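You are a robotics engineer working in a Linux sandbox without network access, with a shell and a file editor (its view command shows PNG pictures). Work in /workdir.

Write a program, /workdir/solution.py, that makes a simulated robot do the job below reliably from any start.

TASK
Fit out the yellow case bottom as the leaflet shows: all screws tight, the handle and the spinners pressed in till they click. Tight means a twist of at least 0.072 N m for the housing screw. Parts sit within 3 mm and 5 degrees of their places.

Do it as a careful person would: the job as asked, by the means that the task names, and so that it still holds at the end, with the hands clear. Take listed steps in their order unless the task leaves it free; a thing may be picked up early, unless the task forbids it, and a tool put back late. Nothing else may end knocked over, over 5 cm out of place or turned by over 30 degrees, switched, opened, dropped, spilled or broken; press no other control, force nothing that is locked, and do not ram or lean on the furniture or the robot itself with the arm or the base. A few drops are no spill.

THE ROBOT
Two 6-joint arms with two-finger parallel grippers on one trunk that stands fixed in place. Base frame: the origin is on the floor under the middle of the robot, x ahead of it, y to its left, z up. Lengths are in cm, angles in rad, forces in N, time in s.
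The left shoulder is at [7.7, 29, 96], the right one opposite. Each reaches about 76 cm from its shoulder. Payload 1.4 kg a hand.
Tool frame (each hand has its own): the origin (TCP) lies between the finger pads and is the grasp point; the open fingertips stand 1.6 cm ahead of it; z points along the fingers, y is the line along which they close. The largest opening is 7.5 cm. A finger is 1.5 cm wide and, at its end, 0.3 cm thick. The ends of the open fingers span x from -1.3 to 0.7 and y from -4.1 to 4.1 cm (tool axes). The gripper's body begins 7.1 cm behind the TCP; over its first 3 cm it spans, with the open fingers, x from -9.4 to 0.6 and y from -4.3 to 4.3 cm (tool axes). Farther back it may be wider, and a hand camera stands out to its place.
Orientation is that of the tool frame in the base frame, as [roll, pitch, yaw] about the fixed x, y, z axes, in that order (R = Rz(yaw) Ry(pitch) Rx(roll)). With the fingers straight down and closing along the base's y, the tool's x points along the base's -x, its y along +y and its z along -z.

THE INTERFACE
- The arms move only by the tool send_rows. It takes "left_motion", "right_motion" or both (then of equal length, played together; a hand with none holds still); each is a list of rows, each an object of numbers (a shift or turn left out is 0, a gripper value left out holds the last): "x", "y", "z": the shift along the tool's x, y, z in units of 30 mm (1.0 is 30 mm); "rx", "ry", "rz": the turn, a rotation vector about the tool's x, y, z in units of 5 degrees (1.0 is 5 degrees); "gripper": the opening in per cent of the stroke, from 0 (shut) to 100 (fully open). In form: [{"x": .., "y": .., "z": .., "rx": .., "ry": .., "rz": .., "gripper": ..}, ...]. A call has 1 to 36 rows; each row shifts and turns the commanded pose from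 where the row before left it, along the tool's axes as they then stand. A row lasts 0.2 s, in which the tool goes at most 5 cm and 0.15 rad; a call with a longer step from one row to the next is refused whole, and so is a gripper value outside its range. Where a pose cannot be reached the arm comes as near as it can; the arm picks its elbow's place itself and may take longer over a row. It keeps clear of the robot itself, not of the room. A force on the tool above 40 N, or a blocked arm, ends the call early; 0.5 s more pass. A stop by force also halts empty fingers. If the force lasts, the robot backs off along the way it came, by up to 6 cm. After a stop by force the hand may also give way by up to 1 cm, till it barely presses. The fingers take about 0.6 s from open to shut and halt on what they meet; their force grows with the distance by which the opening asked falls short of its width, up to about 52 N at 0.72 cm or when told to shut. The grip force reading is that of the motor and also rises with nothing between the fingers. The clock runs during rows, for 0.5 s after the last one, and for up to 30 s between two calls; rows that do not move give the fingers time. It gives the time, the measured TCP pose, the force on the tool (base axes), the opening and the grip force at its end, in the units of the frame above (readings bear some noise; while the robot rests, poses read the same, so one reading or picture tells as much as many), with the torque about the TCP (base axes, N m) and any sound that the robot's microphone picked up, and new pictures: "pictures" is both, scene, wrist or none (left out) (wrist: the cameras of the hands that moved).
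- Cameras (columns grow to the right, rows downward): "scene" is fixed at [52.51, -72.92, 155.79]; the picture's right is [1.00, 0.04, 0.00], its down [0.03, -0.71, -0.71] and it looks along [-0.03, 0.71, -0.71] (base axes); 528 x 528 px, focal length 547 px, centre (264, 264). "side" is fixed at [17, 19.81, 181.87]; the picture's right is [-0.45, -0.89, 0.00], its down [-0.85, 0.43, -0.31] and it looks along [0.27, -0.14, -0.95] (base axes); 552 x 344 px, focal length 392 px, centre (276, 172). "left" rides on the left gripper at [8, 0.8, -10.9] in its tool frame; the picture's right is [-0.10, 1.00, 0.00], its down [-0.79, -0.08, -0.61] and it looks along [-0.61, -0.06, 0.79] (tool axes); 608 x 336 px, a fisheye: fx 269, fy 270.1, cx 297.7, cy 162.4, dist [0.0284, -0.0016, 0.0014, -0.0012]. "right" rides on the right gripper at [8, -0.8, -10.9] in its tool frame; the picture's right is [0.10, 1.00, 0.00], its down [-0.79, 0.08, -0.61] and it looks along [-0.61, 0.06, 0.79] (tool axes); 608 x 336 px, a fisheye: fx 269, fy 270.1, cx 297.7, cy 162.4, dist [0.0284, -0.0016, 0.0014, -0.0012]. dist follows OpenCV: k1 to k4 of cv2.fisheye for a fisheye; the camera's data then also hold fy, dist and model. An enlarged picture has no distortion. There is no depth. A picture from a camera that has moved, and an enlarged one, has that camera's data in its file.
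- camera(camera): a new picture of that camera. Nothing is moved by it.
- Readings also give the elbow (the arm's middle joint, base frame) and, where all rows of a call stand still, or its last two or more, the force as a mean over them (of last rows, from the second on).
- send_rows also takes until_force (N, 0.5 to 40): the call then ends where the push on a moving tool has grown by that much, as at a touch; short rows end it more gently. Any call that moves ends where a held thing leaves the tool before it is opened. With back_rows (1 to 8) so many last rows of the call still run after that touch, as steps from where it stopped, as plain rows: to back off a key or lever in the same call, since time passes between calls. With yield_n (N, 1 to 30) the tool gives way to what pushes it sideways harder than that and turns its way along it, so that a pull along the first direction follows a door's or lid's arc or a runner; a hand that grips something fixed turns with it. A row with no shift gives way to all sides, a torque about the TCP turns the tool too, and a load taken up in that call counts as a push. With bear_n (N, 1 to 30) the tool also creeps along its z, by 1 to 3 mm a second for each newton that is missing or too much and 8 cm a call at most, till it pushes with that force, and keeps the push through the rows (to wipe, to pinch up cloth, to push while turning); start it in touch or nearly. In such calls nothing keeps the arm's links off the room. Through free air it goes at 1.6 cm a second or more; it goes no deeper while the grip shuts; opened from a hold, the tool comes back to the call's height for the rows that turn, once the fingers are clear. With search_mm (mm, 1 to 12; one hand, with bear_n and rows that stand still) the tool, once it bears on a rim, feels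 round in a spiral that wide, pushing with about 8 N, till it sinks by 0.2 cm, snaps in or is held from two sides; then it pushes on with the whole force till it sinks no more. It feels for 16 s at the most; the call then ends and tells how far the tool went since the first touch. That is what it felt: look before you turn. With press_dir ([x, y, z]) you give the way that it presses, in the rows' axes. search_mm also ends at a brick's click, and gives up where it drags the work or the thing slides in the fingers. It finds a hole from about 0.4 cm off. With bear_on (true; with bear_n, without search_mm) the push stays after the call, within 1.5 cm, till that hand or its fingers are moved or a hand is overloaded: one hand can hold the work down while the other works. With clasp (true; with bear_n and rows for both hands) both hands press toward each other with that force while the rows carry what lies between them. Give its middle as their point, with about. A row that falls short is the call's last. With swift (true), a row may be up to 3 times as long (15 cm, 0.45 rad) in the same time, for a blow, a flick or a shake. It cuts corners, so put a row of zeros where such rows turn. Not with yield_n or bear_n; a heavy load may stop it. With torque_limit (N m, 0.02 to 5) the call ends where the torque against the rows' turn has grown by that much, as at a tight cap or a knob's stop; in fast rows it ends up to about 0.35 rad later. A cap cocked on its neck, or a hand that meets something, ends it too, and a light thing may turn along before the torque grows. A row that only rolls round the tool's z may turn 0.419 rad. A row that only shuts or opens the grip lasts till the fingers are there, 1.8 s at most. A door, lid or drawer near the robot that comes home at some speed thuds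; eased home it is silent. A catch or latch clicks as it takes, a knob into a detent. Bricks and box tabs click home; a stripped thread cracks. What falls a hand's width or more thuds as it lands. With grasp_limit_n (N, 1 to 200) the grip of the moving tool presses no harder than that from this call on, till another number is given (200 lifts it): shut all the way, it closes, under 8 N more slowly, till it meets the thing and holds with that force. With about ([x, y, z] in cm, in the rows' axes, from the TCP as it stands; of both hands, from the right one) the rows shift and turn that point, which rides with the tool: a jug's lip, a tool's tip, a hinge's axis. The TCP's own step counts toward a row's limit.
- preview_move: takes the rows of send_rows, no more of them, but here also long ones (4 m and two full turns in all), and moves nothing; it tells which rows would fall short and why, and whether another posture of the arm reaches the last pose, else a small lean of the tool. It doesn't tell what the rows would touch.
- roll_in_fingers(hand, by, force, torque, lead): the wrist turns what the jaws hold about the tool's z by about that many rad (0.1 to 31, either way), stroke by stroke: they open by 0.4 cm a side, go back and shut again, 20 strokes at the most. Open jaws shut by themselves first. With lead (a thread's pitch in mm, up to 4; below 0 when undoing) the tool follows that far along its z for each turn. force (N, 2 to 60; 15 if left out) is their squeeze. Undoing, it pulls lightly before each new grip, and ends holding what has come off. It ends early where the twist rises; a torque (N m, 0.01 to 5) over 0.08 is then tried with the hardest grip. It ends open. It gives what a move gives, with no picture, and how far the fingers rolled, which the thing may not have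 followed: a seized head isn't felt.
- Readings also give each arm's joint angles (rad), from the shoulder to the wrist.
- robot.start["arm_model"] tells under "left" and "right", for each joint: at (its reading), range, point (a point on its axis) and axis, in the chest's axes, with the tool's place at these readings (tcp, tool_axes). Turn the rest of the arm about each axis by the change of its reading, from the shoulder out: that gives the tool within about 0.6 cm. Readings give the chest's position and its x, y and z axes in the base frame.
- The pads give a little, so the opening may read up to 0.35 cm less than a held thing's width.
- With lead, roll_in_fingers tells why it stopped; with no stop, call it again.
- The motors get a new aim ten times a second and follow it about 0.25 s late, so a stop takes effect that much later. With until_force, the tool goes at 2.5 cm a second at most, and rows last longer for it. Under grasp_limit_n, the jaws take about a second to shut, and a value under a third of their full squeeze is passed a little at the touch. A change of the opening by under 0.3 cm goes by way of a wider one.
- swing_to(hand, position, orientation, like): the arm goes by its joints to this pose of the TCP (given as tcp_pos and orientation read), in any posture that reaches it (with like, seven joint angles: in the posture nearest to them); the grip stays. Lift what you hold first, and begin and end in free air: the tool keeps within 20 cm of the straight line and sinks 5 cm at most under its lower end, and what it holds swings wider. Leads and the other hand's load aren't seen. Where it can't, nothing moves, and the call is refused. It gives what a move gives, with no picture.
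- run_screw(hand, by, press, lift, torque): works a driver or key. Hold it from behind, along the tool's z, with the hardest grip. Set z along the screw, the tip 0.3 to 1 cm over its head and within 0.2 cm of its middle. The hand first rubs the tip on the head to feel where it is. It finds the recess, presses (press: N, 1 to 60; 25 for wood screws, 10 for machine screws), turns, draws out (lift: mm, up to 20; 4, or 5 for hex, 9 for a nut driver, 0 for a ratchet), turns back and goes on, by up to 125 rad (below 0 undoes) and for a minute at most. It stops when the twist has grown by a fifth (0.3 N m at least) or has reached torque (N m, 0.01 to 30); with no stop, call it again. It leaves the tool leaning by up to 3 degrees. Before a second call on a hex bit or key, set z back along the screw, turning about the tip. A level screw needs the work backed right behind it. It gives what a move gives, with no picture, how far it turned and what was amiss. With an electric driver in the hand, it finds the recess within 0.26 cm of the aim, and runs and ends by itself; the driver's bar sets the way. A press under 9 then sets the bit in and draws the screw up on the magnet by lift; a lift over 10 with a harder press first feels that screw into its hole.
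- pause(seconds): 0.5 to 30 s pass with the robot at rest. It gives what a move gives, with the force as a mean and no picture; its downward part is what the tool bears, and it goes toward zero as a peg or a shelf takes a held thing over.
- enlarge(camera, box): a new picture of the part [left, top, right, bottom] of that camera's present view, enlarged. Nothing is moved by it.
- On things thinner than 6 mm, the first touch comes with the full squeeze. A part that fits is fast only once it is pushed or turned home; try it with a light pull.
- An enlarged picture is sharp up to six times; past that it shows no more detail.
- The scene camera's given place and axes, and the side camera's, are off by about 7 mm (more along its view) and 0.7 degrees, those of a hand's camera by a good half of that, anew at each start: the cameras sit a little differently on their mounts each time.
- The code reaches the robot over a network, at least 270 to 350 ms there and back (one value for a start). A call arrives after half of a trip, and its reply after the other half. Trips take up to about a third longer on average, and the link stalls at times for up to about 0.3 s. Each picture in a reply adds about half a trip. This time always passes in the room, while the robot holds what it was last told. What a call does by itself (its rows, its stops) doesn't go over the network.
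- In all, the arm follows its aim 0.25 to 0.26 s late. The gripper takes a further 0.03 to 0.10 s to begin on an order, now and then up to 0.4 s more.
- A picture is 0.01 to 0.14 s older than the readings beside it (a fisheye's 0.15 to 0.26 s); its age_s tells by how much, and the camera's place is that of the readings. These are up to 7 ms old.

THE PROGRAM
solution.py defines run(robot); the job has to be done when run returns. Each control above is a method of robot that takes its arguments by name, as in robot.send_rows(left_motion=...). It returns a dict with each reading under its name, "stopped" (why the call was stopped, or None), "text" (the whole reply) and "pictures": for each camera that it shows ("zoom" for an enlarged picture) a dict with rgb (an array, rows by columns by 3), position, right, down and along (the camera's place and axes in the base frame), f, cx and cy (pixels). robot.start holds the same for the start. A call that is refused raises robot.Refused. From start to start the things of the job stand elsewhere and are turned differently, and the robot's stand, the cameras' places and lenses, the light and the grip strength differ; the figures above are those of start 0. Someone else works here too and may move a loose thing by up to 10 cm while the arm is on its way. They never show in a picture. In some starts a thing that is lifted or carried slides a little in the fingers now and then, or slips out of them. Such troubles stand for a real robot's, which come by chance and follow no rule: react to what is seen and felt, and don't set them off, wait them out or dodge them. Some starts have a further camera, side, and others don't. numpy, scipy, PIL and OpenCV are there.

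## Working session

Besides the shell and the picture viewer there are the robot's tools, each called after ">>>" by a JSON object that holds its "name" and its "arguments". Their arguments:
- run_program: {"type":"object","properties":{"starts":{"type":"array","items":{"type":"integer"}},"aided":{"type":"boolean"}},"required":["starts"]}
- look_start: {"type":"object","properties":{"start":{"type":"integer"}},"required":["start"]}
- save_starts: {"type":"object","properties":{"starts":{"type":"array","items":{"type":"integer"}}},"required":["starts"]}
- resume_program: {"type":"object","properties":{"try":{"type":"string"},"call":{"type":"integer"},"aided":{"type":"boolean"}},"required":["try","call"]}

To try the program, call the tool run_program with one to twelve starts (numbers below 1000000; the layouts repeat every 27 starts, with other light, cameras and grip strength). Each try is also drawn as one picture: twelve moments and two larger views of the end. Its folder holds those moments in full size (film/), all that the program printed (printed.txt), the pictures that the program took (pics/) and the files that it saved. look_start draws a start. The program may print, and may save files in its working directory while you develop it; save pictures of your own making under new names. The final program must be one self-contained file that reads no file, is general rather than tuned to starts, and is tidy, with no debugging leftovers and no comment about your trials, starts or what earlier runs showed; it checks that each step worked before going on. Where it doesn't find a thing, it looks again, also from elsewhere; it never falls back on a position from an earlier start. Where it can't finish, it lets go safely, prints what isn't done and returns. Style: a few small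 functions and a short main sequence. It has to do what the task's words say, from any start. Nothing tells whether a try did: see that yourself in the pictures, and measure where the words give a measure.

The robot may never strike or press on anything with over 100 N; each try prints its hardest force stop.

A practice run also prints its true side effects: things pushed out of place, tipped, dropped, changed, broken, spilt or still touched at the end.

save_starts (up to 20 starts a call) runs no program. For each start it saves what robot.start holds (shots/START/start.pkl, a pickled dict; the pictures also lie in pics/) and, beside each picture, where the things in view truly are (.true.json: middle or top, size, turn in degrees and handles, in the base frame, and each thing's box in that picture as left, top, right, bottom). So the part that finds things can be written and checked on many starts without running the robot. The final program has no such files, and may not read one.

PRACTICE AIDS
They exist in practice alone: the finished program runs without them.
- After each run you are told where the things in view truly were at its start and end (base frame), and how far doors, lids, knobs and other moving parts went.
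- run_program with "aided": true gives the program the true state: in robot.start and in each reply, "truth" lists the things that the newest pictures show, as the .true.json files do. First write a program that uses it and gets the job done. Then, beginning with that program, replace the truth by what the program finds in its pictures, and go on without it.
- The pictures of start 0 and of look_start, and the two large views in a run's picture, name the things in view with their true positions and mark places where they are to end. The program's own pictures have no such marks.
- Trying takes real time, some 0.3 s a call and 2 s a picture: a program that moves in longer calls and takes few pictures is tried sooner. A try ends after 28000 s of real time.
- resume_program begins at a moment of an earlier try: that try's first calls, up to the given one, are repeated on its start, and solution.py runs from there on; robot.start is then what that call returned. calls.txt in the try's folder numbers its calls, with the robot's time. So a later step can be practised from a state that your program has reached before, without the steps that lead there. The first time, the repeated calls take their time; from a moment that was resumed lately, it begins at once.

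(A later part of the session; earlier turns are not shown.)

```bash
cd /workdir && cat src/d_arm.py src/e_bench.py
```

```text
# ---------------------------------------------------------------- the arms

class Trouble(Exception):
    """A step didn't work out."""


EASY_POSTURE = np.array([0.0, 0.7, 1.2, 0.7, 1.57, 0.0])
STIFFNESS = np.array([8000, 8000, 8000, 1000, 1000, 1000])  # N cm per rad
FRICTION = np.array([0.007, 0.018, 0.012, 0.009, 0.008, 0.007])  # rad by which a joint trails its aim
SHAKE = np.array([0.007, 0.03, -0.025, -0.012, 0.009, 0.008])
PLAY = np.array([0.12, 0.04, 0.04, 0.04, 0.12, 0.12]) * DEG  # slack that the readings don't show
WIDE = 7.5


class Chain:
    """The joints of one arm, from the robot's own model of it."""

    def __init__(self, start, side):
        model = start["arm_model"][side]
        chest = frame(np.transpose(start["chest axes"]), start["chest position"])
        self.moving = np.flatnonzero(np.ptp(model["range"], axis=1) > 0)
        self.rest, self.limits = np.array(model["at"])[self.moving], np.array(model["range"])[self.moving].T
        self.axes = unit(np.array(model["axis"])[self.moving] @ chest[:3, :3].T)
        self.points = apply(chest, model["point"])[self.moving]
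        self.tool = chest @ frame(np.transpose(model["tool_axes"]), model["tcp"])

    def forward(self, q):
        """Tool poses, Jacobians and joint places for rows of joint angles."""
        T, axes, points = np.tile(np.eye(4), (len(q), 1, 1)), [], []
        for axis, point, angle in zip(self.axes, self.points, (q - self.rest).T):
            axes.append(T[:, :3, :3] @ axis)
            points.append(T[:, :3, :3] @ point + T[:, :3, 3])
            T[:, :3, :3] = T[:, :3, :3] @ Rotation.from_rotvec(np.outer(angle, axis)).as_matrix()
            T[:, :3, 3] = points[-1] - T[:, :3, :3] @ point
        T, axes, points = T @ self.tool, np.stack(axes, axis=1), np.stack(points, axis=1)
        return T, np.concatenate([np.cross(axes, T[:, None, :3, 3] - points), axes], axis=2).transpose(0, 2, 1), points

    def pose(self, q):
        return self.forward(q[None])[0][0]

    def jacobian(self, q):
        return self.forward(q[None])[1][0]

    def inverse(self, targets, seed=EASY_POSTURE, rounds=40):
        """Joint angles for many tool poses, and how far each falls short (cm)."""
        targets, weight = np.reshape(targets, (-1, 4, 4)), np.array([1, 1, 1, 20, 20, 20])
        q, short = np.tile(seed, (len(targets), 1)), np.ones(len(targets))
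        for _ in range(rounds):
            busy = np.flatnonzero(short > 1e-4)
            if len(busy):
                T, J, _ = self.forward(q[busy])
                turn = Rotation.from_matrix(targets[busy, :3, :3] @ T[:, :3, :3].transpose(0, 2, 1)).as_rotvec()
                miss, Jt = np.c_[targets[busy, :3, 3] - T[:, :3, 3], turn] * weight, J.transpose(0, 2, 1) * weight
                step = np.linalg.solve(Jt @ Jt.transpose(0, 2, 1) + 0.3 * np.eye(6), Jt @ miss[..., None])[..., 0]
                q[busy] = np.clip(q[busy] + step / np.maximum(np.abs(step).max(axis=1, keepdims=True) / 0.4, 1), *self.limits)
                short[busy] = np.linalg.norm(miss, axis=1)
        return q, short


def shaken(aims, levels):
    """Aims with a to-and-fro of every joint added, which frees the joints from their friction."""
    return aims + np.outer(levels * (-1.0) ** np.arange(len(levels))[::-1], SHAKE)


class Arm:
    """An arm with its gripper and camera. Poses are true ones: those read, corrected by the measured offsets."""

    def __init__(self, robot, side):
        self.robot, self.side, self.chain = robot, side, Chain(robot.start, side)
        self.offsets, self.mount = np.zeros(6), np.eye(4)
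        self.held, self.grip, self.parked, self.clicks = None, np.eye(4), False, 0
        self.read(robot.start)
        self.aim = self.q
        self.lens = inv(self.pose) @ camera_pose(robot.start["pictures"][side])
        self.fisheye = View(robot.start["pictures"][side], np.eye(4))

    def read(self, reply):
        def value(name):
            return np.array(reply[f"{self.side}_{name}"])
        T = frame(Rotation.from_euler("xyz", value("orientation")).as_matrix(), value("tcp_pos"))
        self.q = self.chain.inverse(T, value("joint angles")[self.chain.moving])[0][0]
        self.width, self.force, self.reply = float(value("width")), value("contact_force"), reply
        self.clicks += sum(line.count("snap") + line.count("click") for line in reply["text"].splitlines() if line.startswith("heard"))

    @property
    def pose(self):
        return self.chain.pose(self.q + self.offsets)

    def aims(self, poses, forces=(0, 0, 0), at=None):
        """Aims for the joints that bring the tool to the poses, there to push with the forces at a point."""
        q = self.chain.inverse(poses, self.q)[0]
        T, J, _ = self.chain.forward(q)
        forces = np.atleast_2d(forces) + np.zeros((len(q), 3))
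        torques = np.cross(0 * T[:, :3, 3] if at is None else at - T[:, :3, 3], forces)
        return q - self.offsets + (np.c_[forces, torques][:, None] @ J)[:, 0] / STIFFNESS

    def swing(self, T):
        q = self.chain.inverse(T)[0][0] - self.offsets
        goal, like = self.chain.pose(q), np.zeros(7)
        like[self.chain.moving] = q
        angles = Rotation.from_matrix(goal[:3, :3]).as_euler("xyz")
        self.read(self.robot.swing_to(hand=self.side, position=goal[:3, 3].tolist(), orientation=angles.tolist(), like=like.tolist()))
        self.aim = q
        self.play([q] * 3)

    def play(self, aims, opening=None, pace=1.0, **options):
        """Send the joints through the aims, one row each, or more where a step is too long for the pace."""
        path, openings = [self.aim], []
        for aim, width in zip(aims, np.broadcast_to(opening, len(aims))):
            move = self.chain.jacobian((path[-1] + aim) / 2) @ (aim - path[-1])
            size = max(np.linalg.norm(move[:3]) / 4, np.linalg.norm(move[3:]) / 0.13, np.abs(aim - path[-1]).max() / 0.2)
            path += list(np.linspace(path[-1], aim, int(size / pace) + 2)[1:])
            openings += [width] * (int(size / pace) + 1)
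        poses, rows = self.chain.forward(np.array(path))[0], []
        for step, width in zip(inv(poses[:-1]) @ poses[1:], openings):
            values = np.r_[step[:3, 3] / 3, Rotation.from_matrix(step[:3, :3]).as_rotvec() / (5 * DEG)]
            rows.append(dict(zip(("x", "y", "z", "rx", "ry", "rz"), values.round(6).tolist())))
            if width is not None:
                rows[-1]["gripper"] = float(np.clip(width / WIDE, 0, 1) * 100)
        self.aim, self.parked = path[-1], False
        for first in range(0, len(rows), 36):
            self.read(self.robot.send_rows(**{f"{self.side}_motion": rows[first:first + 36]}, **options))
            if self.reply["stopped"]:
                self.aim = self.q
                raise Trouble(self.reply["stopped"])

    def glide(self, T):
        """Go to T, shaking the joints less and less so that they end in the middle of their friction."""
        count = int(np.linalg.norm(gap(self.pose, T)[:3]) / 0.6)
        aims = self.aims(np.array([*between(self.pose, T, count + 1)] + [T] * 10))
        self.play(shaken(aims, np.r_[[1.6] * count, np.linspace(2, 0.5, 10), 0]))
        bound = np.array([0.35] * 3 + [0.01] * 3)
        self.aim = self.aims(nudged(T, 0.4 * np.clip(gap(T, self.pose), -bound, bound)))[0]
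        log('    glide', gap(T, self.pose) * [1, 1, 1, 57, 57, 57], 'q2 %.2f' % self.q[2], 'F', self.force)  #L

    def settle(self, T, within, weights=np.eye(3), tries=4):
        """Come to rest at T in free air, as exactly as the readings tell."""
        for _ in range(tries):
            self.glide(T)
            if np.linalg.norm(weights @ gap(self.pose, T)[:3]) < within:
                return

    def leading(self, poses, forces=(0, 0, 0), at=None):
        """Aims that draw the tool from the first pose through the others, running ahead by the joints' friction."""
        leads = [0 * FRICTION]
        for step in np.diff(self.aims(poses), axis=0):
            leads.append(np.clip(leads[-1] + 12 * step, -FRICTION, FRICTION))
        return self.aims(poses, forces, at) + [leads[1], *leads[1:]]

    def lift(self, height):
        """Go straight up."""
        T = raised(self.pose, height)
        aims = self.leading(np.array([self.pose, *between(self.pose, T, 2 + int(height / 0.7))]))
        self.play([*aims, aims[-1], self.aims(T)[0]], pace=0.5)
        log('    lift', gap(T, self.pose) * [1, 1, 1, 57, 57, 57], 'F', self.force, 'w', self.width)  #L

    def fall_line(self):
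        """The tool's motion per cm of sinking when the shoulder alone turns, and that turn."""
        rates = self.chain.jacobian(self.q)[:3, 1]
        return rates / -rates[2], np.eye(6)[1] / -rates[2]

    def lower(self, height):
        """Come down to a height, or to a light touch, by the shoulder alone, which keeps the tool on a known line."""
        turn = self.fall_line()[1]
        aim = self.aims(self.pose)[0] + np.sign(turn) * 0.7 * FRICTION
        for _ in range(4):
            left = self.pose[2, 3] - height
            if left > 0.1:
                self.play(np.linspace(aim, aim + 0.8 * left * turn, 3))
                aim = self.aim
                log('    lower: left %.2f -> %.2f' % (left, self.pose[2, 3] - height), 'F', self.force)  #L

    def bear(self, T, forces, at, level=1.0, **options):
        """Stay at T and push with one force after the other, shaking the joints."""
        aims = self.aims(np.array([T] * len(forces)), forces, at)
        self.play(shaken(aims, level * np.minimum(1, np.arange(len(aims))[::-1] / 3)), **options)
        log('    bear', forces[-1], gap(T, self.pose) * [1, 1, 1, 57, 57, 57], 'F', self.force, 'w', self.width)  #L

    def set_fingers(self, opening, force=200):
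        self.play([self.aims(self.pose)[0]] * 2, opening, grasp_limit_n=force)

    def picture(self, point=None, radius=None):
        """The hand camera's whole picture, or one enlarged round a point, and the camera's true pose."""
        if point is None:
            picture = self.robot.camera(camera=self.side)["pictures"][self.side]
        else:
            local = apply(inv(self.pose @ self.mount @ self.lens), point)
            size = self.fisheye.size
            half = np.clip(self.fisheye.focal[0] * np.arctan(radius / np.linalg.norm(local)), 45, size[1] / 2 - 1)
            centre = np.clip(self.fisheye.project(local), half, size - half - 1)
            corners = np.r_[centre - half, centre + half].astype(int).tolist()
            picture = self.robot.enlarge(camera=self.side, box=corners)["pictures"]["zoom"]
        read, crept = self.chain.pose(self.q), np.array(picture["position"]) - apply(self.chain.pose(self.q), self.lens[:3, 3])
        self.q = self.chain.inverse(nudged(read, np.r_[crept, 0, 0, 0]), self.q)[0][0]
        return picture, self.pose @ self.mount @ inv(self.chain.pose(self.q)) @ camera_pose(picture)


# ---------------------------------------------------------------- the bench and what is on it

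CAMERA = np.array([8, 0, -10.9])


class Thing:
    """A thing with its pose T, the thing that it sits on or in (None: the table or a hand), and its due pose there."""

    def __init__(self, name, shape, T, base=None):
        self.name, self.shape, self.T, self.base = name, shape, T, base
        self.local = inv(base.T) @ T if base else None


def hand_points(width):
    """Points on the skin of a gripper, in its tool frame; the fingers' ends come first."""
    ends = [(x, k * (width / 2 + y), z) for k in (-1, 1) for z, thick in ((1.6, 0.25), (0.7, 0.4), (-0.2, 0.55), (-1, 0.7))
            for x in np.linspace(0.6, -0.6 - 0.85 * (1.6 - z), 3) for y in (0, thick)]
    blades = [(x, k * (width / 2 + y), z) for k in (-1, 1) for z, thick in ((-2.5, 1.3), (-4, 1.9), (-5.3, 2.4))
              for x in np.linspace(0.6, -0.6 - 0.85 * (1.6 - z), 3) for y in (0, thick)]
    body = box((0.6, -4.4, -9.4), (-4.5, -1.5, 1.5, 4.5), (-5.5, -10, -16))
    camera = CAMERA + box((-1.4, 1.4), (-2.1, 0, 2.1), (-2.6, 0.2)) @ pose(turn=(0, -0.66, 0))[:3, :3].T
    return np.array(ends), np.vstack([blades, body, camera])


class Bench:
    """Both arms and all that is known of the things on the table."""

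    def __init__(self, robot):
        self.robot, self.things, self.table = robot, [], 74.0
        self.arms = self.left, self.right = Arm(robot, "left"), Arm(robot, "right")

    def add(self, name, shape, T, base=None):
        self.things.append(Thing(name, shape, T, base))
        return self.things[-1]

    def named(self, name):
        return [thing for thing in self.things if thing.name == name]

    def bearers(self, thing):
        """The thing and all that it sits on, the lowest first."""
        return self.bearers(thing.base) + [thing] if thing else []

    def riders(self, thing):
        direct = [other for other in self.things if other.base is thing]
        return direct + [rider for other in direct for rider in self.riders(other)]

    def put(self, thing, T):
        """Note a new pose of a thing; what sits on it goes along."""
        change = T @ inv(thing.T)
        for other in [thing] + self.riders(thing):
            other.T = change @ other.T

    def upright(self, thing):
        return flat(*thing.T[:2, 3], self.table, yaw_of(thing.T))

    def clearance(self, points, without=()):
        """Least distance of each set of points from the table and the things."""
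        least = points[..., 2] - self.table
        for thing in self.things:
            if thing not in without:
                local, shape = apply(inv(thing.T), points), thing.shape
                near = np.all((local > shape.low - 4) & (local < shape.high + 4), axis=-1)
                beyond = np.maximum(shape.boxes[:, 0] - local[near, None], local[near, None] - shape.boxes[:, 1])
                distance = np.linalg.norm(np.maximum(beyond, 0), axis=2) + np.minimum(beyond.max(axis=2), 0)
                least[near] = np.minimum(least[near], distance.min(axis=1))
        return least.min(axis=-1)

    # ---- moving about

    def room(self, arm, poses):
        """Clearance of the hand and what it holds at each of the poses."""
        points = np.vstack(hand_points(arm.width))
        if arm.held:
            points = np.vstack([points, apply(arm.grip, arm.held.shape.points[::7])])
        return self.clearance(placed(poses, points), [arm.held])

    def park(self, arm):
        if not arm.parked:
            side = 1 if arm is self.left else -1
            self.travel(arm, raised(arm.pose, 4), make_way=False)
            self.travel(arm, hand((26, side * 42, 101), side * 0.5, 0), make_way=False)
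            arm.swing(hand((26, side * 42, 101), side * 0.5, 0))
            arm.parked = True

    def travel(self, arm, T, opening=None, make_way=True):
        """Go to T, up and over whatever is in the way, with the other arm stood aside."""
        if make_way:
            self.park(self.right if arm is self.left else self.left)
        here, aim = arm.pose, arm.aims(T)[0]
        needed = min(2.0, *(self.room(arm, np.array([here, T])) - 0.1))
        for top in min(here[2, 3], T[2, 3]) + np.arange(0, 30, 1.5):
            ends = [raised(end, max(0, top - end[2, 3])) for end in (here, T)]
            up, down = arm.aims(between(here, ends[0], 2)), arm.aims(between(T, ends[1], 2))[::-1]
            room = self.room(arm, arm.chain.forward(np.linspace(up[-1], down[0], 30) + arm.offsets)[0])
            if room.min() > needed and (room[3:-3].min() > 2.0 or np.linalg.norm(gap(here, T)[:2]) < 3):
                break
        aims = [*up] * int(ends[0][2, 3] > here[2, 3]) + [*down] * int(ends[1][2, 3] > T[2, 3]) + [aim] * 3
        arm.play(aims, opening, pace=0.6 if arm.held else 0.9)

    def viewpoint(self, arm, point, distance, turn=0.0, least_tilt=0):
        """The steepest pose in reach from which the hand camera sees a point just clear of the fingers."""
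        outward = point - arm.chain.points[0]
        heading, sight = np.arctan2(outward[1], outward[0]) + turn, arm.lens[:3, 3] + distance * unit(np.array([-0.45, 0, 1]))
        poses = np.array([hand(point, heading, tilt * DEG) @ pose(-sight) for tilt in range(least_tilt, 65, 5)])
        q, short = arm.chain.inverse(poses)
        return poses[np.argmin(short + (q[:, 2] < 0.45) + (self.room(arm, poses) < 3) * 5 + 0.01 * np.arange(len(poses)))]

    # ---- looking

    def look(self, arm, point=None, radius=None):
        picture, camera = arm.picture(point, radius)
        if arm.held:
            arm.held.T = arm.pose @ arm.grip
        view = View(picture, camera)
        view.gripper = gripper(arm.pose, arm.width)
        return view

    def measure(self, view, thing, prior, spread, enough=0.7, shape=None):
        """Fit a thing in a view, where the gripper and the other things may hide parts of it."""
        change, riders = prior @ inv(thing.T), self.riders(thing)
        view.others = view.gripper + [(other.shape, change @ other.T if other in riders else other.T) for other in self.things
                                      if other is not thing and not (shape and other in riders)]
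        return best_fit([view], shape or thing.shape, prior, spread, enough)


def placed(poses, points):
    return points @ poses[:, :3, :3].transpose(0, 2, 1) + poses[:, None, :3, 3]


def find_case(bench):
    """Roughly place the case from the room's cameras, with the arms out of the way if need be."""
    pictures = [bench.robot.start["pictures"]["scene"]]
    for _ in range(3):
        for picture in pictures:
            view = View(picture, camera_pose(picture))
            for guess in scan(view, CASE, flat(z=bench.table), (55, 0), 35, 2):
                T, match, _ = fit([view], CASE, guess, loose(2, 6, 1.5, 1))
                if match > 0.5:
                    return bench.add("case", CASE, flat(*T[:2, 3], bench.table, yaw_of(T) % np.pi - np.pi))
        for arm in bench.arms:
            bench.park(arm)
        pictures = [bench.robot.camera(camera=name)["pictures"][name] for name in ("scene", "left", "right")]
    raise Trouble("the case is not to be seen")


def measure_mount(arm, views):
    """Where the camera really sits on the hand, from the fingers in its pictures."""
    shapes = gripper(np.eye(4), arm.width)
    for view in views:
        view.others = shapes[2:]
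    arm.mount = inv(best_fit(views, joined(shapes[:2]), np.eye(4), seen_from(arm.lens[:3, 3], np.eye(4), 0.4, 0.4), 0.6)[0])


def solve_offsets(bench, case, sightings):
    """Joint offsets of both arms and the pose of the case that agree best with all sightings of it."""
    start = np.r_[case.T[:3, 3], yaw_of(case.T)]

    def misses(x):
        out = [x[:12] / (1.5 * DEG), (x[12:] - start) / (2, 2, 1, 2 * DEG)]
        for arm, q, seen, whiten in sightings:
            offsets = x[:6] if arm is bench.left else x[6:12]
            out.append(whiten @ gap(arm.chain.pose(q + offsets) @ seen, flat(*x[12:])))
        return np.concatenate(out)
    x = least_squares(misses, np.r_[bench.left.offsets, bench.right.offsets, start], loss="soft_l1", f_scale=2, x_scale="jac").x
    bench.left.offsets, bench.right.offsets, bench.table, case.T = x[:6], x[6:12], x[14], flat(*x[12:])


def calibrate(bench, case):
    """Each hand camera looks at the case from several sides, to learn how far the readings are off."""
    sightings = []
    for arm, end in ((bench.left, -1), (bench.right, 1)):
        tour = [((end * 4, 0), 34, 0, 0), ((end * 9, -4), 24, 0.5, 0), ((end * 9, 3), 24, -0.5, 10),
                ((0, 0), 24, 0, 35), ((end * 6, -3), 22, end * 0.9, 20), ((-end * 4, -2), 24, -end * 0.3, 20)]
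        for stop, (spot, distance, turn, tilt) in enumerate(tour):
            goal, first = bench.viewpoint(arm, apply(case.T, (*spot, DECK)), distance, turn, tilt), stop == 0
            if first:
                bench.park(bench.right if arm is bench.left else bench.left)
                arm.swing(goal)
            else:
                bench.travel(arm, goal)
            picture, camera = arm.picture()
            if first:
                measure_mount(arm, [View(picture, inv(arm.pose @ arm.mount) @ camera)])
                camera = arm.pose @ arm.mount @ inv(arm.chain.pose(arm.q)) @ camera_pose(picture)
            view = View(picture, camera, gripper(arm.pose, arm.width))
            T, match, covariance = best_fit([view], CASE, case.T, seen_from(view.eye, case.T, *((1.5, 3) if first else (0.6, 1))), 0.66, 10)
            if match > 0.6:
                slack = arm.chain.jacobian(arm.q) * PLAY
                slack[:3] += np.cross(slack[3:].T, T[:3, 3] - arm.pose[:3, 3]).T
                noise = 4 * covariance + slack @ slack.T + loose(0.03, 0.05) ** 2
                sightings.append((arm, arm.q, inv(arm.pose) @ T, inv(np.linalg.cholesky(noise))))
                solve_offsets(bench, case, sightings)
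        if sum(sighting[0] is arm for sighting in sightings) < 3:
            raise Trouble(f"the {arm.side} hand's camera doesn't make out the case")


def spot(bench, view, shape, middle, radius, wanted, without=(), rest=None):
    """Up to so many poses at which a view shows a shape lying on the table, other than where known things are."""
    view.others = view.gripper + [(thing.shape, thing.T) for thing in bench.things if thing not in without]
    guesses = scan(view, shape, flat(z=bench.table) if rest is None else rest, middle, radius, 3 + 3 * wanted)
    fits, found = [fit([view], shape, guess, loose(1, 8, 0.3, 0.5)) for guess in guesses], []
    for T, match, _ in sorted(fits, key=lambda result: -result[1]):
        if len(found) < wanted and match > 0.72 and view.share_shown(shape, T) > 0.75:
            found.append(T)
            view.others.append((shape, T))
    return found


STOCK = {"housing": (HOUSING, 4, None, None, []), "handle": (HANDLE, 1, None, None, []),
         "screw rack": (SCREW_RACK, 1, "screw", SCREW, SCREW_SLOTS), "bush rack": (BUSH_RACK, 1, "bush", BUSH, BUSH_SLOTS),
         "spinner rack": (SPINNER_RACK, 1, "spinner", SPINNER, SPINNER_SLOTS), "screwdriver": (DRIVER, 1, None, None, [])}


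def survey(bench):
    """Look over the table, from place to place, till all the things are found."""
    def missing():
        return {name: entry[1] - len(bench.named(name)) for name, entry in STOCK.items() if entry[1] > len(bench.named(name))}
    for x, y in ((44, -28), (60, -32), (45, 28), (63, 33), (70, 42), (50, 45), (42, 5), (44, -42), (68, -42), (72, 25), (66, -20)):
        arm, middle = bench.left if y > 0 else bench.right, np.array([x, y, bench.table])
        if set(missing()) - {"screwdriver"}:
            bench.travel(arm, bench.viewpoint(arm, middle, 34), WIDE)
            view = bench.look(arm)
            for name, wanted in missing().items():
                shape, _, part, part_shape, slots = STOCK[name]
                for T in spot(bench, view, joined([(shape, np.eye(4))] + [(part_shape, slot) for slot in slots]), middle, 28, wanted):
                    thing = bench.add(name, shape, T)
                    for slot in slots:
                        bench.add(part, part_shape, T @ slot, thing)
                    bench.put(thing, bench.upright(thing))
                    log('found', name, T[:3, 3], yaw_of(T) / DEG)  #L
    if set(missing()) - {"screwdriver"}:
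        raise Trouble(f"not found on the table: {missing()}")
```

```bash
cd /workdir && cat src/f_plan.py src/g_act.py
```

```text
# ---------------------------------------------------------------- planning how a part gets to its place

class Hold:
    """A way to hold a part: where the pads meet it, how far the fingers reach below that, their heading and gap."""

    def __init__(self, point, drop, heading, width, cost=0.0):
        self.point, self.drop, self.heading, self.width, self.cost = np.array(point), drop, heading * DEG, width, cost
        self.opening = min(WIDE, width + (1.5 if width > 1 else 0.8))

    def tool(self, tilt):
        """The tool's pose in the part's axes."""
        back = self.drop * np.tan(tilt)
        ahead = (min(self.drop / np.tan(tilt + 1e-6), 1.2 / np.cos(tilt) - back) - back) / 2
        return flat(*self.point, self.heading) @ hand((-ahead, 0, -self.drop), 0, tilt) @ pose((-0.6, 0, -1.6))


class Spot:
    """A place for a part: its pose in the axes of the thing that bears it, and how deep it goes in there."""

    def __init__(self, base, local, depth=0.0):
        self.base, self.local, self.depth = base, local, depth

    @property
    def T(self):
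        return self.local if self.base is None else self.base.T @ self.local


HOLDS = {"housing": [Hold((BORE_X, 0, 1.6), 0.75, k * 90, 4.5) for k in (-1, 1)] + [Hold((1.2, 0, 1.5), 0.7, k, 5.6, 0.3) for k in (0, 180)]
         + [Hold((BORE_X, -k * 1.7, 1.8), 0.6, k * 90, 4.5, 0.4) for k in (-1, 1)],
         "handle": [Hold((x, 0, 2.8), 1.0, 0, 2.4, -0.1 * x) for x in (0, -1.5, -3)],
         "screw": [Hold((0, 0, 0.2), 0.3, 0, 0.9)],
         "bush": [Hold((0, 0, 0.2), 0.4, 0, 2.6)],
         "spinner": [Hold((1.6, 0, 3.6), 2.0, k, 5.0) for k in (-90, 90)] + [Hold((1.0, 0, 3.8), 1.5, k, 4.3) for k in (0, 180)]}
LIKE_TURNS = {"housing": 1, "handle": 2, "screw": 18, "bush": 18, "spinner": 1}
TILTS = np.arange(0, 58, 3) * DEG


def strain(bench, arm, poses, opening, without):
    """How awkward each tool pose is for an arm; infinite where it is out of reach or too near anything."""
    outward = poses[:, :2, 3] - arm.chain.points[0][:2]
    askew = 1 - np.sum(unit(outward) * np.c_[poses[:, 1, 1], -poses[:, 0, 1]], axis=1)
    wrist = np.linalg.norm(outward - 17 * poses[:, :2, 2], axis=1)
    costs, index = np.full(len(poses), np.inf), np.flatnonzero((askew < 1.4) & (wrist < 60))
    q, short = arm.chain.inverse(poses[index], rounds=12)
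    margin = np.minimum(q - arm.chain.limits[0], arm.chain.limits[1] - q).min(axis=1)
    ok = (short < 0.02) & (margin > 0.12) & (q[:, 2] > 0.56)
    if ok.any():
        index = index[ok]
        ends, body = (bench.clearance(placed(poses[index], points), without) for points in hand_points(opening))
        cost = (np.arccos(-0.999999 * poses[index, 2, 2]) / 0.9) ** 4 + 0.18 / (q[ok, 2] - 0.48) + 0.03 / margin[ok] + 0.1 * askew[index]
        costs[index] = np.where((ends > 0.02) & (body > 0.4), cost + 0.3 * (ends < 0.1) + 0.3 / np.maximum(body, 0.1) ** 2, np.inf)
    return costs


def reaches(bench, name, T, without):
    """For each arm, hold and tilt: the least strain of having a part at T, and the tool pose that gives it."""
    turns = [T @ flat(yaw=2 * np.pi * k / LIKE_TURNS[name]) for k in range(LIKE_TURNS[name])]
    table = {}
    for hold in HOLDS[name]:
        poses = np.array([turn @ tool for tool in map(hold.tool, TILTS) for turn in turns])
        focus = apply(T, hold.point) - hold.drop * UP
        lines = focus + unit(placed(poses, CAMERA[None]) - focus) * np.arange(0.8, 6, 0.5)[:, None]
        hidden = bench.clearance(lines, without) < 0.2
        for arm in bench.arms:
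            costs = (strain(bench, arm, poses, hold.opening, without) + hidden).reshape(len(TILTS), -1) + hold.cost
            table.update({(arm, hold, k): (row.min(), turns[row.argmin()]) for k, row in enumerate(costs) if row.min() < np.inf})
    return table


def hop_cost(start, end):
    """The cheapest way to carry a part between two poses in one grasp, given their tables of reaches."""
    return min(((1 + start[way][0] + end[way][0], way) for way in start if way in end), key=lambda pair: pair[0], default=(np.inf, None))


def plan(bench, parts, goal, stands):
    """The first hop of the cheapest way for one of the parts to the goal: part, arm, hold, tilt, spot, and both poses."""
    name, spots = parts[0].name, [goal] + stands
    tables = [reaches(bench, name, spot.T, [part for part in parts if part.base is spot.base is not None
                                            and np.linalg.norm(gap(part.T, spot.T)[:3]) < 1.5]) for spot in spots]
    links = np.array([[hop_cost(start, end)[0] for end in tables] for start in tables])
    onward = np.r_[0, np.full(len(stands), np.inf)]
    for _ in range(4):
        onward = np.minimum(onward, (links + onward).min(axis=1))
    best = (np.inf,)
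    for part in parts:
        start = reaches(bench, name, part.T, [part])
        for spot, table, rest in zip(spots, tables, onward):
            cost, way = hop_cost(start, table)
            if cost + rest < best[0]:
                best = (cost + rest, part, way, start[way][1], spot, table[way][1])
    if best[0] == np.inf:
        raise Trouble(f"no way to bring a {name} to its place")
    _, part, (arm, hold, k), start, spot, end = best
    part.local = part.local @ inv(part.T) @ start if part.base else None
    part.T = start
    log('plan', name, part.T[:3, 3], '->', end[:3, 3], 'goal' if spot is goal else 'stand', arm.side, 'tilt', TILTS[k] / DEG,  #L
        'headings', wrap(yaw_of(start) + hold.heading) / DEG, wrap(yaw_of(end) + hold.heading) / DEG, 'cost %.2f' % best[0])  #L
    return part, arm, hold, TILTS[k], spot, inv(spot.T) @ end


# ---------------------------------------------------------------- picking and placing

SQUEEZE = {"housing": 40, "handle": 50, "screw": 30, "bush": 40, "spinner": 50}
AIM = {"housing": 0.1, "handle": 0.08, "screw": 0.06, "bush": 0.07, "spinner": 0.07}


class Astray(Trouble):
    """A thing isn't where it was thought to be."""

    def __init__(self, thing):
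        super().__init__(f"the {thing.name} isn't where it was")
        self.thing = thing


def sight(bench, arm, thing, point, again=False):
    """Measure afresh where a thing is, and all that it sits on, in pictures round a point."""
    root, *upper = bench.bearers(thing)
    view = bench.look(arm, point, 7)
    whole = joined([(other.shape, inv(root.T) @ other.T) for other in [root] + bench.riders(root)]) if "rack" in root.name else None
    prior, spread = (root.T, loose(0.2, 0.6, 0.12, 0.25)) if again else (bench.upright(root), loose(0.5, 1.5, 0.3, 0.4))
    T, match, _ = bench.measure(view, root, prior, spread, 0.65 if root.name == "case" else 0.75, whole)
    if match < 0.45:
        raise Astray(root)
    bench.put(root, T)
    for other in upper:
        if other.name == "screw":
            view = bench.look(arm, point, 4)
        spread = loose(0.12, 1.5, 0.03, 0.3) if other.name in ("housing", "bush") else loose(0.12, 3, 0.1, 1)
        T, match, _ = bench.measure(view, other, other.base.T @ other.local, spread, 0.6)
        if match > 0.4:
            bench.put(other, T)
    return view


def sight_held(bench, arm, view=None):
    """Measure how the held part lies between the pads."""
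    part, small = arm.held, arm.held.name == "screw"
    if small or view is None:
        middle = apply(arm.pose @ arm.grip, (part.shape.low + part.shape.high) / 2)
        view = bench.look(arm, middle, max(3.5, 0.8 * np.max(part.shape.high - part.shape.low)))
    view.gripper = gripper(arm.pose, arm.width + 0.15)
    turns, axes, T = np.array([6, 4, 6] if small else [1, 3, 1]) * DEG, np.kron(np.eye(2), arm.pose[:3, :3]), arm.pose @ arm.grip
    found = bench.measure(view, part, T, axes @ np.diag([0.13, 0.08, 0.13, *turns]), 0.6)
    if found[1] < 0.58:
        slid = min(0.7, part.shape.high[2] / 4)
        found = max(found, bench.measure(view, part, raised(T, -slid), axes @ np.diag([slid, 0.08, slid, *turns * (1, 3, 1)]), 0.62),
                    key=lambda result: result[1])
    log('    held', part.name, 'change', gap(T, found[0]) * [1, 1, 1, 57, 57, 57], 'w', arm.width)  #L
    if found[1] > 0.35:
        part.T, arm.grip = found[0], inv(arm.pose) @ found[0]


def headroom(part, hold):
    """How far the hand has to rise for its fingers to clear a part that it has let go."""
    return part.shape.high[2] - hold.point[2] + hold.drop + 1


def peck(arm, T, within, beyond, weights=np.eye(2)):
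    """From just above, come down on T and so much beyond, if nothing is in the way."""
    line = arm.fall_line()[0]
    arm.settle(nudged(T, np.r_[-0.9 * line, 0, 0, 0]), within, weights @ np.c_[np.eye(2), line[:2]])
    arm.lower(T[2, 3] - beyond)


def pick(bench, arm, part, hold, tilt):
    def grasp():
        return part.T @ hold.tool(tilt)
    bench.travel(arm, raised(grasp(), headroom(part, hold) + 1.5), hold.opening + 1)
    sight(bench, arm, part, apply(part.T, hold.point))
    arm.glide(raised(grasp(), max(1.3, headroom(part, hold) - 1)))
    sight(bench, arm, part, apply(part.T, hold.point), again=True)
    peck(arm, grasp(), AIM[part.name], 0, np.diag([0.4, 1]) @ (part.T @ flat(yaw=hold.heading))[:2, :2].T)
    log('   at part', gap(grasp(), arm.pose) * [1, 1, 1, 57, 57, 57])  #L
    arm.set_fingers(0, 7)
    arm.set_fingers(0, SQUEEZE[part.name])
    log('   closed', arm.width, gap(grasp(), arm.pose) * [1, 1, 1, 57, 57, 57], arm.reply[arm.side + '_grip_force'])  #L
    if abs(arm.width - hold.width + 0.1) > 0.35:
        arm.set_fingers(hold.opening)
        raise Trouble(f"the {part.name} isn't between the fingers")
    middle = apply(inv(arm.pose) @ part.T, hold.point)
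    arm.held, arm.grip, part.base = part, pose((0, -middle[1], 0)) @ inv(arm.pose) @ part.T, None
    arm.lift(2.5)
    sight_held(bench, arm)


def enter(bench, arm, spot, turn):
    """Start the held part into a spot; gives the tool pose that seats it."""
    def seat():
        return spot.T @ turn @ inv(arm.grip)
    bench.travel(arm, raised(seat(), spot.depth + 3))
    arm.clicks = 0
    if spot.base:
        sight_held(bench, arm, sight(bench, arm, spot.base, spot.T[:3, 3]))
    for attempt in range(6):
        if spot.depth:
            arm.glide(raised(seat(), spot.depth + 1.1))
            sight_held(bench, arm, sight(bench, arm, spot.base, spot.T[:3, 3], again=True))
        peck(arm, raised(seat(), spot.depth), AIM[arm.held.name] if spot.depth else 1, 0.4)
        arm.bear(arm.pose, [(0, 0, -3)] * 6, spot.T[:3, 3], 0.7)
        log('   entered?', gap(seat(), arm.pose) * [1, 1, 1, 57, 57, 57], 'depth', spot.depth)  #L
        if not spot.depth or arm.pose[2, 3] < seat()[2, 3] + spot.depth - 0.22:
            return seat()
        arm.lift(0.8)
    raise Trouble(f"the {arm.held.name} doesn't go in")


def press(arm, seat, at, most):
    """Push toward the seat, harder whenever that brings nothing, up to so many newtons or till it clicks."""
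    force = 3
    for _ in range(14):
        before = arm.pose[2, 3]
        arm.bear(raised(seat, before - seat[2, 3] - 0.2), [(0, 0, -force)] * 5, at, 0.7)
        log('   press %.0f N: over seat %.2f' % (force, arm.pose[2, 3] - seat[2, 3]), 'clicks', arm.clicks)  #L
        if before - arm.pose[2, 3] < 0.15:
            if force >= most or arm.clicks:
                return
            force = min(most, force + 4)


def release(bench, arm, spot, turn, hold):
    part = arm.held
    arm.bear(arm.pose, [(0, 0, -1)] * 5, spot.T[:3, 3], 0.8)
    arm.held, part.T, part.base, part.local = None, spot.T @ turn, spot.base, spot.local @ turn
    arm.set_fingers(hold.opening)
    arm.lift(headroom(part, hold))
```

```bash
cd /workdir && cat xh.py xdraw.py mk.sh off.py && cat e16.py t19.py
```

```text
import pickle, time, os
np.set_printoptions(precision=2, suppress=True, linewidth=220)
def log(*a):
    with open('log.txt','a') as f: print(*a,file=f)
NFIT=[0]; CLOCK=[0]
_best_fit=best_fit
def best_fit(views,shape,prior,spread,enough=0.8,tries=6):
    t=time.time(); r=_best_fit(views,shape,prior,spread,enough,tries); NFIT[0]+=1
    name=[k for k,v in globals().items() if v is shape]; d=gap(prior,r[0]); d[3:]/=DEG
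    log('   fit%03d'%NFIT[0],name[0] if name else 'x','t=%.0f m=%.2f'%(CLOCK[0],r[1]),'d',d,'sd',np.sqrt(np.diag(r[2]))[:3],'%.1fs'%(time.time()-t))
    cv2.imwrite('fit%03d.jpg'%NFIT[0],draw(views[0],[(shape,r[0])],1 if views[0].dist is None else 1.5,True))
    v=views[0]; nm=lambda sh:[k for k,x in SHAPES.items() if x is sh][0] if any(x is sh for x in SHAPES.values()) else (sh.solids,sh.spacing)
    if shape is not None: pickle.dump(dict(pic={**v.raw,'rgb':cv2.imencode('.jpg',v.raw['rgb'],[1,97])[1]},cam=v.camera,others=[(nm(a),T) for a,T in v.others],shape=nm(shape),prior=prior,spread=spread,res=r,enough=enough),open('fit%03d.pkl'%NFIT[0],'wb'))
    return r
_vinit=View.__init__
def vinit(self,picture,*a):
    _vinit(self,picture,*a); self.raw=picture
View.__init__=vinit
_read=Arm.read
def read(self,reply):
    _read(self,reply); CLOCK[0]=reply.get('t',0)
    if reply.get('stopped'): log('   STOPPED',reply['t'],reply['stopped'])
    extra=[l for l in reply['text'].split('\n') if not l.startswith(('left','right','chest','t:'))] if reply.get('t',0)>0 else []
    if any(extra) and not reply.get('stopped'): log('   TEXT',reply['t'],extra)
Arm.read=read
_picture=Arm.picture
def picture(self,*a):
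    P=self.pose; p,c=_picture(self,*a); d=np.linalg.norm(gap(P,self.pose)[:3])
    if d>0.1: log('   MOVED since reading %.2f'%d,p.get('age_s'))
    return p,c
Arm.picture=picture
class Counted:
    def __init__(s,robot,n=0): s.r,s.n=robot,n; s.start=robot.start; s.Refused=robot.Refused
    def __getattr__(s,name):
        def call(*a,**k):
            s.n+=1; return getattr(s.r,name)(*a,**k)
        return call
SHAPES={k:v for k,v in globals().items() if isinstance(v,Shape)}; SHAPES.update(F0=FINGERS[0],F1=FINGERS[1])
def checkpoint(bench,tag,**extra):
    th=bench.things; ix=lambda t:None if t is None else th.index(t)
    d=dict(table=bench.table,things=[(t.name,[k for k,v in SHAPES.items() if v is t.shape][0],t.T,ix(t.base),{k:v for k,v in t.__dict__.items() if k not in('name','shape','T','base')}) for t in th],
           arms=[({k:v for k,v in a.__dict__.items() if k not in('robot','held','reply','chain','fisheye')},ix(a.held)) for a in bench.arms],n=bench.robot.n,extra=extra,nfit=NFIT[0],
           start={k:(v if k!='pictures' else {c:{**p,'rgb':np.zeros((1,1,3),np.uint8),'shape':p['rgb'].shape} for c,p in v.items()}) for k,v in START[0].items() if k not in('text','truth')})
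    pickle.dump(d,open(f'ck_{tag}.pkl','wb')); log('CHECKPOINT',tag,'call',bench.robot.n,'t',CLOCK[0])
START=[None]
def begin(robot):
    if 'CK' not in globals():
        START[0]=robot.start; return Bench(Counted(robot))
    import base64,zlib; d=pickle.loads(zlib.decompress(base64.b64decode(CK))); r=Counted(robot,d['n']); START[0]=r.start=d['start']
    for p in r.start['pictures'].values(): p['rgb']=np.zeros(p['shape'],np.uint8)
    r.start['text']=''; b=Bench(r); b.table=d['table']; NFIT[0]=d['nfit']
    for name,sh,T,base,rest in d['things']: b.add(name,SHAPES[sh],T).__dict__.update(rest)
    for t,row in zip(b.things,d['things']): t.base=None if row[3] is None else b.things[row[3]]
    for a,(dd,h) in zip(b.arms,d['arms']): a.__dict__.update(dd); a.held=None if h is None else b.things[h]
    return b
def tell_truth(bench,names):
    r=bench.robot.camera(camera='scene')
    for o in r.get('truth',[]):
        if any(n in o['name'] for n in names): log('   TRUTH',o['name'],o['centre'],o['yaw'],o['tilt'],o['foot_top_z'])
def snap(bench,arm,pt,r,name):
    p,c=arm.picture(pt,r); cv2.imwrite(name+'.jpg',(255*(p['rgb'][::-1,::-1,::-1]/255.)**0.65).astype(np.uint8)); pickle.dump((p,c,arm.pose,arm.width),open(name+'.pkl','wb'))
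DD=np.array([1,1,1,57.3,57.3,57.3])


def draw(view,items,scale=2,flip=False,crop=None):
    im=cv2.resize(np.clip(view.rgb*1.3,0,255).astype(np.uint8)[...,::-1],None,fx=scale,fy=scale,interpolation=cv2.INTER_CUBIC).copy()
    for (shape,T),col in zip(items,[(0,0,255),(0,255,0),(255,0,255),(255,255,0)]*15):
        try: o=Outline(view,shape,T,5000)
        except Exception: continue
        for u in view.project(apply(T,o.points)):
            c=np.round((u+0.5)*scale-0.5).astype(int); im[c[1]:c[1]+2,c[0]:c[0]+2]=col
    if crop: im=im[int(crop[1]*scale):int(crop[3]*scale),int(crop[0]*scale):int(crop[2]*scale)]
    return im[::-1,::-1].copy() if flip else im
def tile(ims,cols,out):
    h=max(i.shape[0] for i in ims); w=max(i.shape[1] for i in ims)
    M=np.zeros(((len(ims)+cols-1)//cols*h,cols*w,3),np.uint8)
    for k,i in enumerate(ims): M[k//cols*h:k//cols*h+i.shape[0],k%cols*w:k%cols*w+i.shape[1]]=i
    cv2.imwrite(out,M)
#!/bin/bash
# ./mk.sh eN.py [checkpoint.pkl]
cd /workdir; cat src/*.py xdraw.py xh.py $1 > solution.py
if [ -n "$2" ]; then python3 -c "
import base64,zlib,pickle,sys
b=open('$2','rb').read(); print('resume at call',pickle.loads(b)['n'],file=sys.stderr); print('CK=%r'%base64.b64encode(zlib.compress(b)))" >> solution.py; fi
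python3 -m py_compile solution.py
# offline replay helpers
exec(open('/workdir/dev.py').read())
def log(*a): print(*a)
SHAPES={k:v for k,v in globals().items() if isinstance(v,Shape)}
SHAPES.update(F0=FINGERS[0],F1=FINGERS[1])
def shape_of(x): return SHAPES[x] if isinstance(x,str) else Shape(*x)
def load_fit(path):
    d=pickle.load(open(path,'rb')); p=d['pic']; p['rgb']=cv2.imdecode(p['rgb'],1); d['view']=View(p,d['cam'],[(shape_of(a),T) for a,T in d['others']]); d['name']=d['shape'] if isinstance(d['shape'],str) else 'x'; d['shape']=shape_of(d['shape']); return d
class R0: pass
def load_ck(path):
    d=pickle.load(open(path,'rb')); r=R0(); r.start=d['start']
    for p in r.start['pictures'].values(): p['rgb']=np.zeros(p['shape'],np.uint8)
    r.start['text']=''; b=Bench(r); b.table=d['table']
    for name,sh,T,base,rest in d['things']: b.add(name,SHAPES[sh],T).__dict__.update(rest)
    for t,row in zip(b.things,d['things']): t.base=None if row[3] is None else b.things[row[3]]
    for a,(dd,h) in zip(b.arms,d['arms']): a.__dict__.update(dd); a.held=None if h is None else b.things[h]
    return b
DD=np.array([1,1,1,57.3,57.3,57.3])
def tr(bench,names):
    r=bench.robot.camera(camera='scene')
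    for o in r.get('truth',[]):
        if any(n in o['name'] for n in names) and (o['centre'][2]>77 and abs(o['centre'][1])<22 or 'case' in o['name']): log('   TRUTH',o['name'],o['centre'],o['yaw'],o['tilt'],o['foot_top_z'])
def bring(bench,parts,goal,stands,most):
    for hop in range(4):
        part,arm,hold,tilt,spot,turn=plan(bench,parts,goal,stands)
        checkpoint(bench,f'plan{bench.robot.n}'); pick(bench,arm,part,hold,tilt)
        seat=enter(bench,arm,spot,turn); k=bench.robot.n
        checkpoint(bench,f'in{k}')
        press(arm,seat,spot.T[:3,3],most if spot is goal else 3)
        snap(bench,arm,spot.T[:3,3],6,f'p{k}')
        release(bench,arm,spot,turn,hold)
        snap(bench,arm,spot.T[:3,3],6,f'p{k}r')
        tr(bench,[part.name,'case']); checkpoint(bench,f'put{k}')
        if spot is goal and part.name=='bush':
            T=part.T@flat(z=.4)@Hold((0,0,0),0,0,1).tool(tilt); at=part.T[:3,3]
            arm.set_fingers(1.6); peck(arm,T,.2,.6); log('on flange',gap(T,arm.pose))
            press(arm,T,at,11); snap(bench,arm,at,4,f'p{k}p'); arm.bear(arm.pose,[(0,0,0)]*4,None,.7); arm.lift(2); tr(bench,['bush'])
        if spot is goal: return part
def run(robot):
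    bench=begin(robot); case=bench.named('case')[0]; bench.left.sag*=0
    hf,hn=sorted([t for t in bench.named('housing') if t.base],key=lambda t:-t.T[0,3])


    parts=bench.named('bush'); B=[]
    for h in (hf,hn):
        B.append(bring(bench,parts,Spot(h,flat(BORE_X,0,BLOCK+.3),.9),[Spot(case,flat(x,-6,DECK+1.2)) for x in(-3,3)],3)); parts.remove(B[-1]); B[-1].local=flat(BORE_X,0,BLOCK); B[-1].T=h.T@B[-1].local
    parts=bench.named('spinner')
    for k,b in enumerate(B):
        parts.remove(bring(bench,parts,Spot(b,flat(z=.4),1.8),[Spot(o,flat(z=.4,yaw=a*DEG),1.8) for o in B[k:] for a in range(0,360,30)],19))
# plan the whole job on the true layouts
exec(open('dev.py').read())
def log(*a): print(*[('%.0f'%x if isinstance(x,float) else np.round(x) if isinstance(x,np.ndarray) else x) for x in a])
def true_bench(s):
    class R: start=pickle.load(open(f'/workdir/shots/{s}/start.pkl','rb'))
    b=Bench(R); th=truth(s); get=lambda n:[o for o in th if o['name']==n]
    P=lambda o,y=None:flat(*o['centre'][:2],74,(o['yaw'] if y is None else y)*DEG)
    c=get('case bottom')[0]; case=b.add('case',CASE,P(c,c['yaw']%180-180))
    for o in get('wheel housing'): b.add('housing',HOUSING,P(o))
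    b.add('handle',HANDLE,P(get('grab handle')[0]) if get('grab handle') else flat(40,28,74,-1.6))
    for o in get('cross screwdriver'): b.add('screwdriver',DRIVER,P(o))
    bs=np.array([o['centre'] for o in get('swivel bush')]); bs=bs[np.argsort(-bs[:,1])]; d=bs[-1]-bs[0]
    r=b.add('bush rack',BUSH_RACK,flat(*bs.mean(0)[:2],74,np.arctan2(d[1],d[0])))
    for T in BUSH_SLOTS: b.add('bush',BUSH,r.T@T,r)
    sc=get('screw rack') or get('housing screw'); r=b.add('screw rack',SCREW_RACK,flat(*(np.mean([o['centre'] for o in sc],axis=0)[:2] if sc else (38,-30)),74,-1.57))
    for T in SCREW_SLOTS: b.add('screw',SCREW,r.T@T,r)
    sp=get('twin spinner'); r=b.add('spinner rack',SPINNER_RACK,flat(*np.mean([o['centre'] for o in sp],axis=0)[:2],74,sp[0]['yaw']*DEG)@flat(-1.35))
    for T in SPINNER_SLOTS: b.add('spinner',SPINNER,r.T@T,r)
    return b,case
def free(b,name,spots,shape):
    return [s for s in spots if b.clearance(apply(raised(s.T,.2),shape.points[::5])[None],[s.base])[0]>0.1]
def bring(b,parts,goal,stands):
    for hop in range(5):
        part,arm,hold,tilt,spot,turn=plan(b,parts,goal,stands(parts))
        part.T,part.base,part.local=spot.T@turn,spot.base,spot.local@turn; N[0]+=1
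        if spot is goal: return part
    raise Trouble('loop')
if __name__=='__main__':
  for s in map(int,sys.argv[1:]):
    print('START',s); b,case=true_bench(s); t=time.time(); N=[0]
    order=[POCKETS[k] for k in (2,3,0,1)]
    try:
        parts=b.named('housing'); H=[]
        def stands(parts):
            sp=[Spot(case,flat(0,y,DECK,a*DEG)) for y in (-5.5,) for a in range(0,360,30)]
            sp+=[Spot(None,flat(x,y,74,a*DEG)) for x,y in((58,36),(50,30),(58,26)) for a in (-90,90)]
            return sp
        for P in order:
            H.append(bring(b,parts,Spot(case,P,.4),stands)); parts.remove(H[-1])
        for name,local,depth in (('screw',flat(HOLE_X,0,1.15),.47),('handle',None,0),('bush',flat(BORE_X,0,BLOCK+.3),.9),('spinner',flat(BORE_X,0,BLOCK+.4),1.8)):
            parts=b.named(name)
            if name=='handle':
                bring(b,parts,Spot(case,flat(z=DECK),.9),lambda p:[Spot(case,flat(0,-5.5,DECK))]); continue
            for k,h in enumerate(H):
                def stands(parts):
                    if name=='bush': return [Spot(case,flat(x,-6,DECK+1.2)) for x in(-3,3)]
                    return [Spot(o,local@flat(yaw=a*DEG),depth) for o in H[k:] for a in (range(0,360,30) if name=='spinner' else [0])]
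                parts.remove(bring(b,parts,Spot(h,local,depth),stands))
    except Trouble as e: print('TROUBLE',e)
    print('hops',N,'time',time.time()-t)
```

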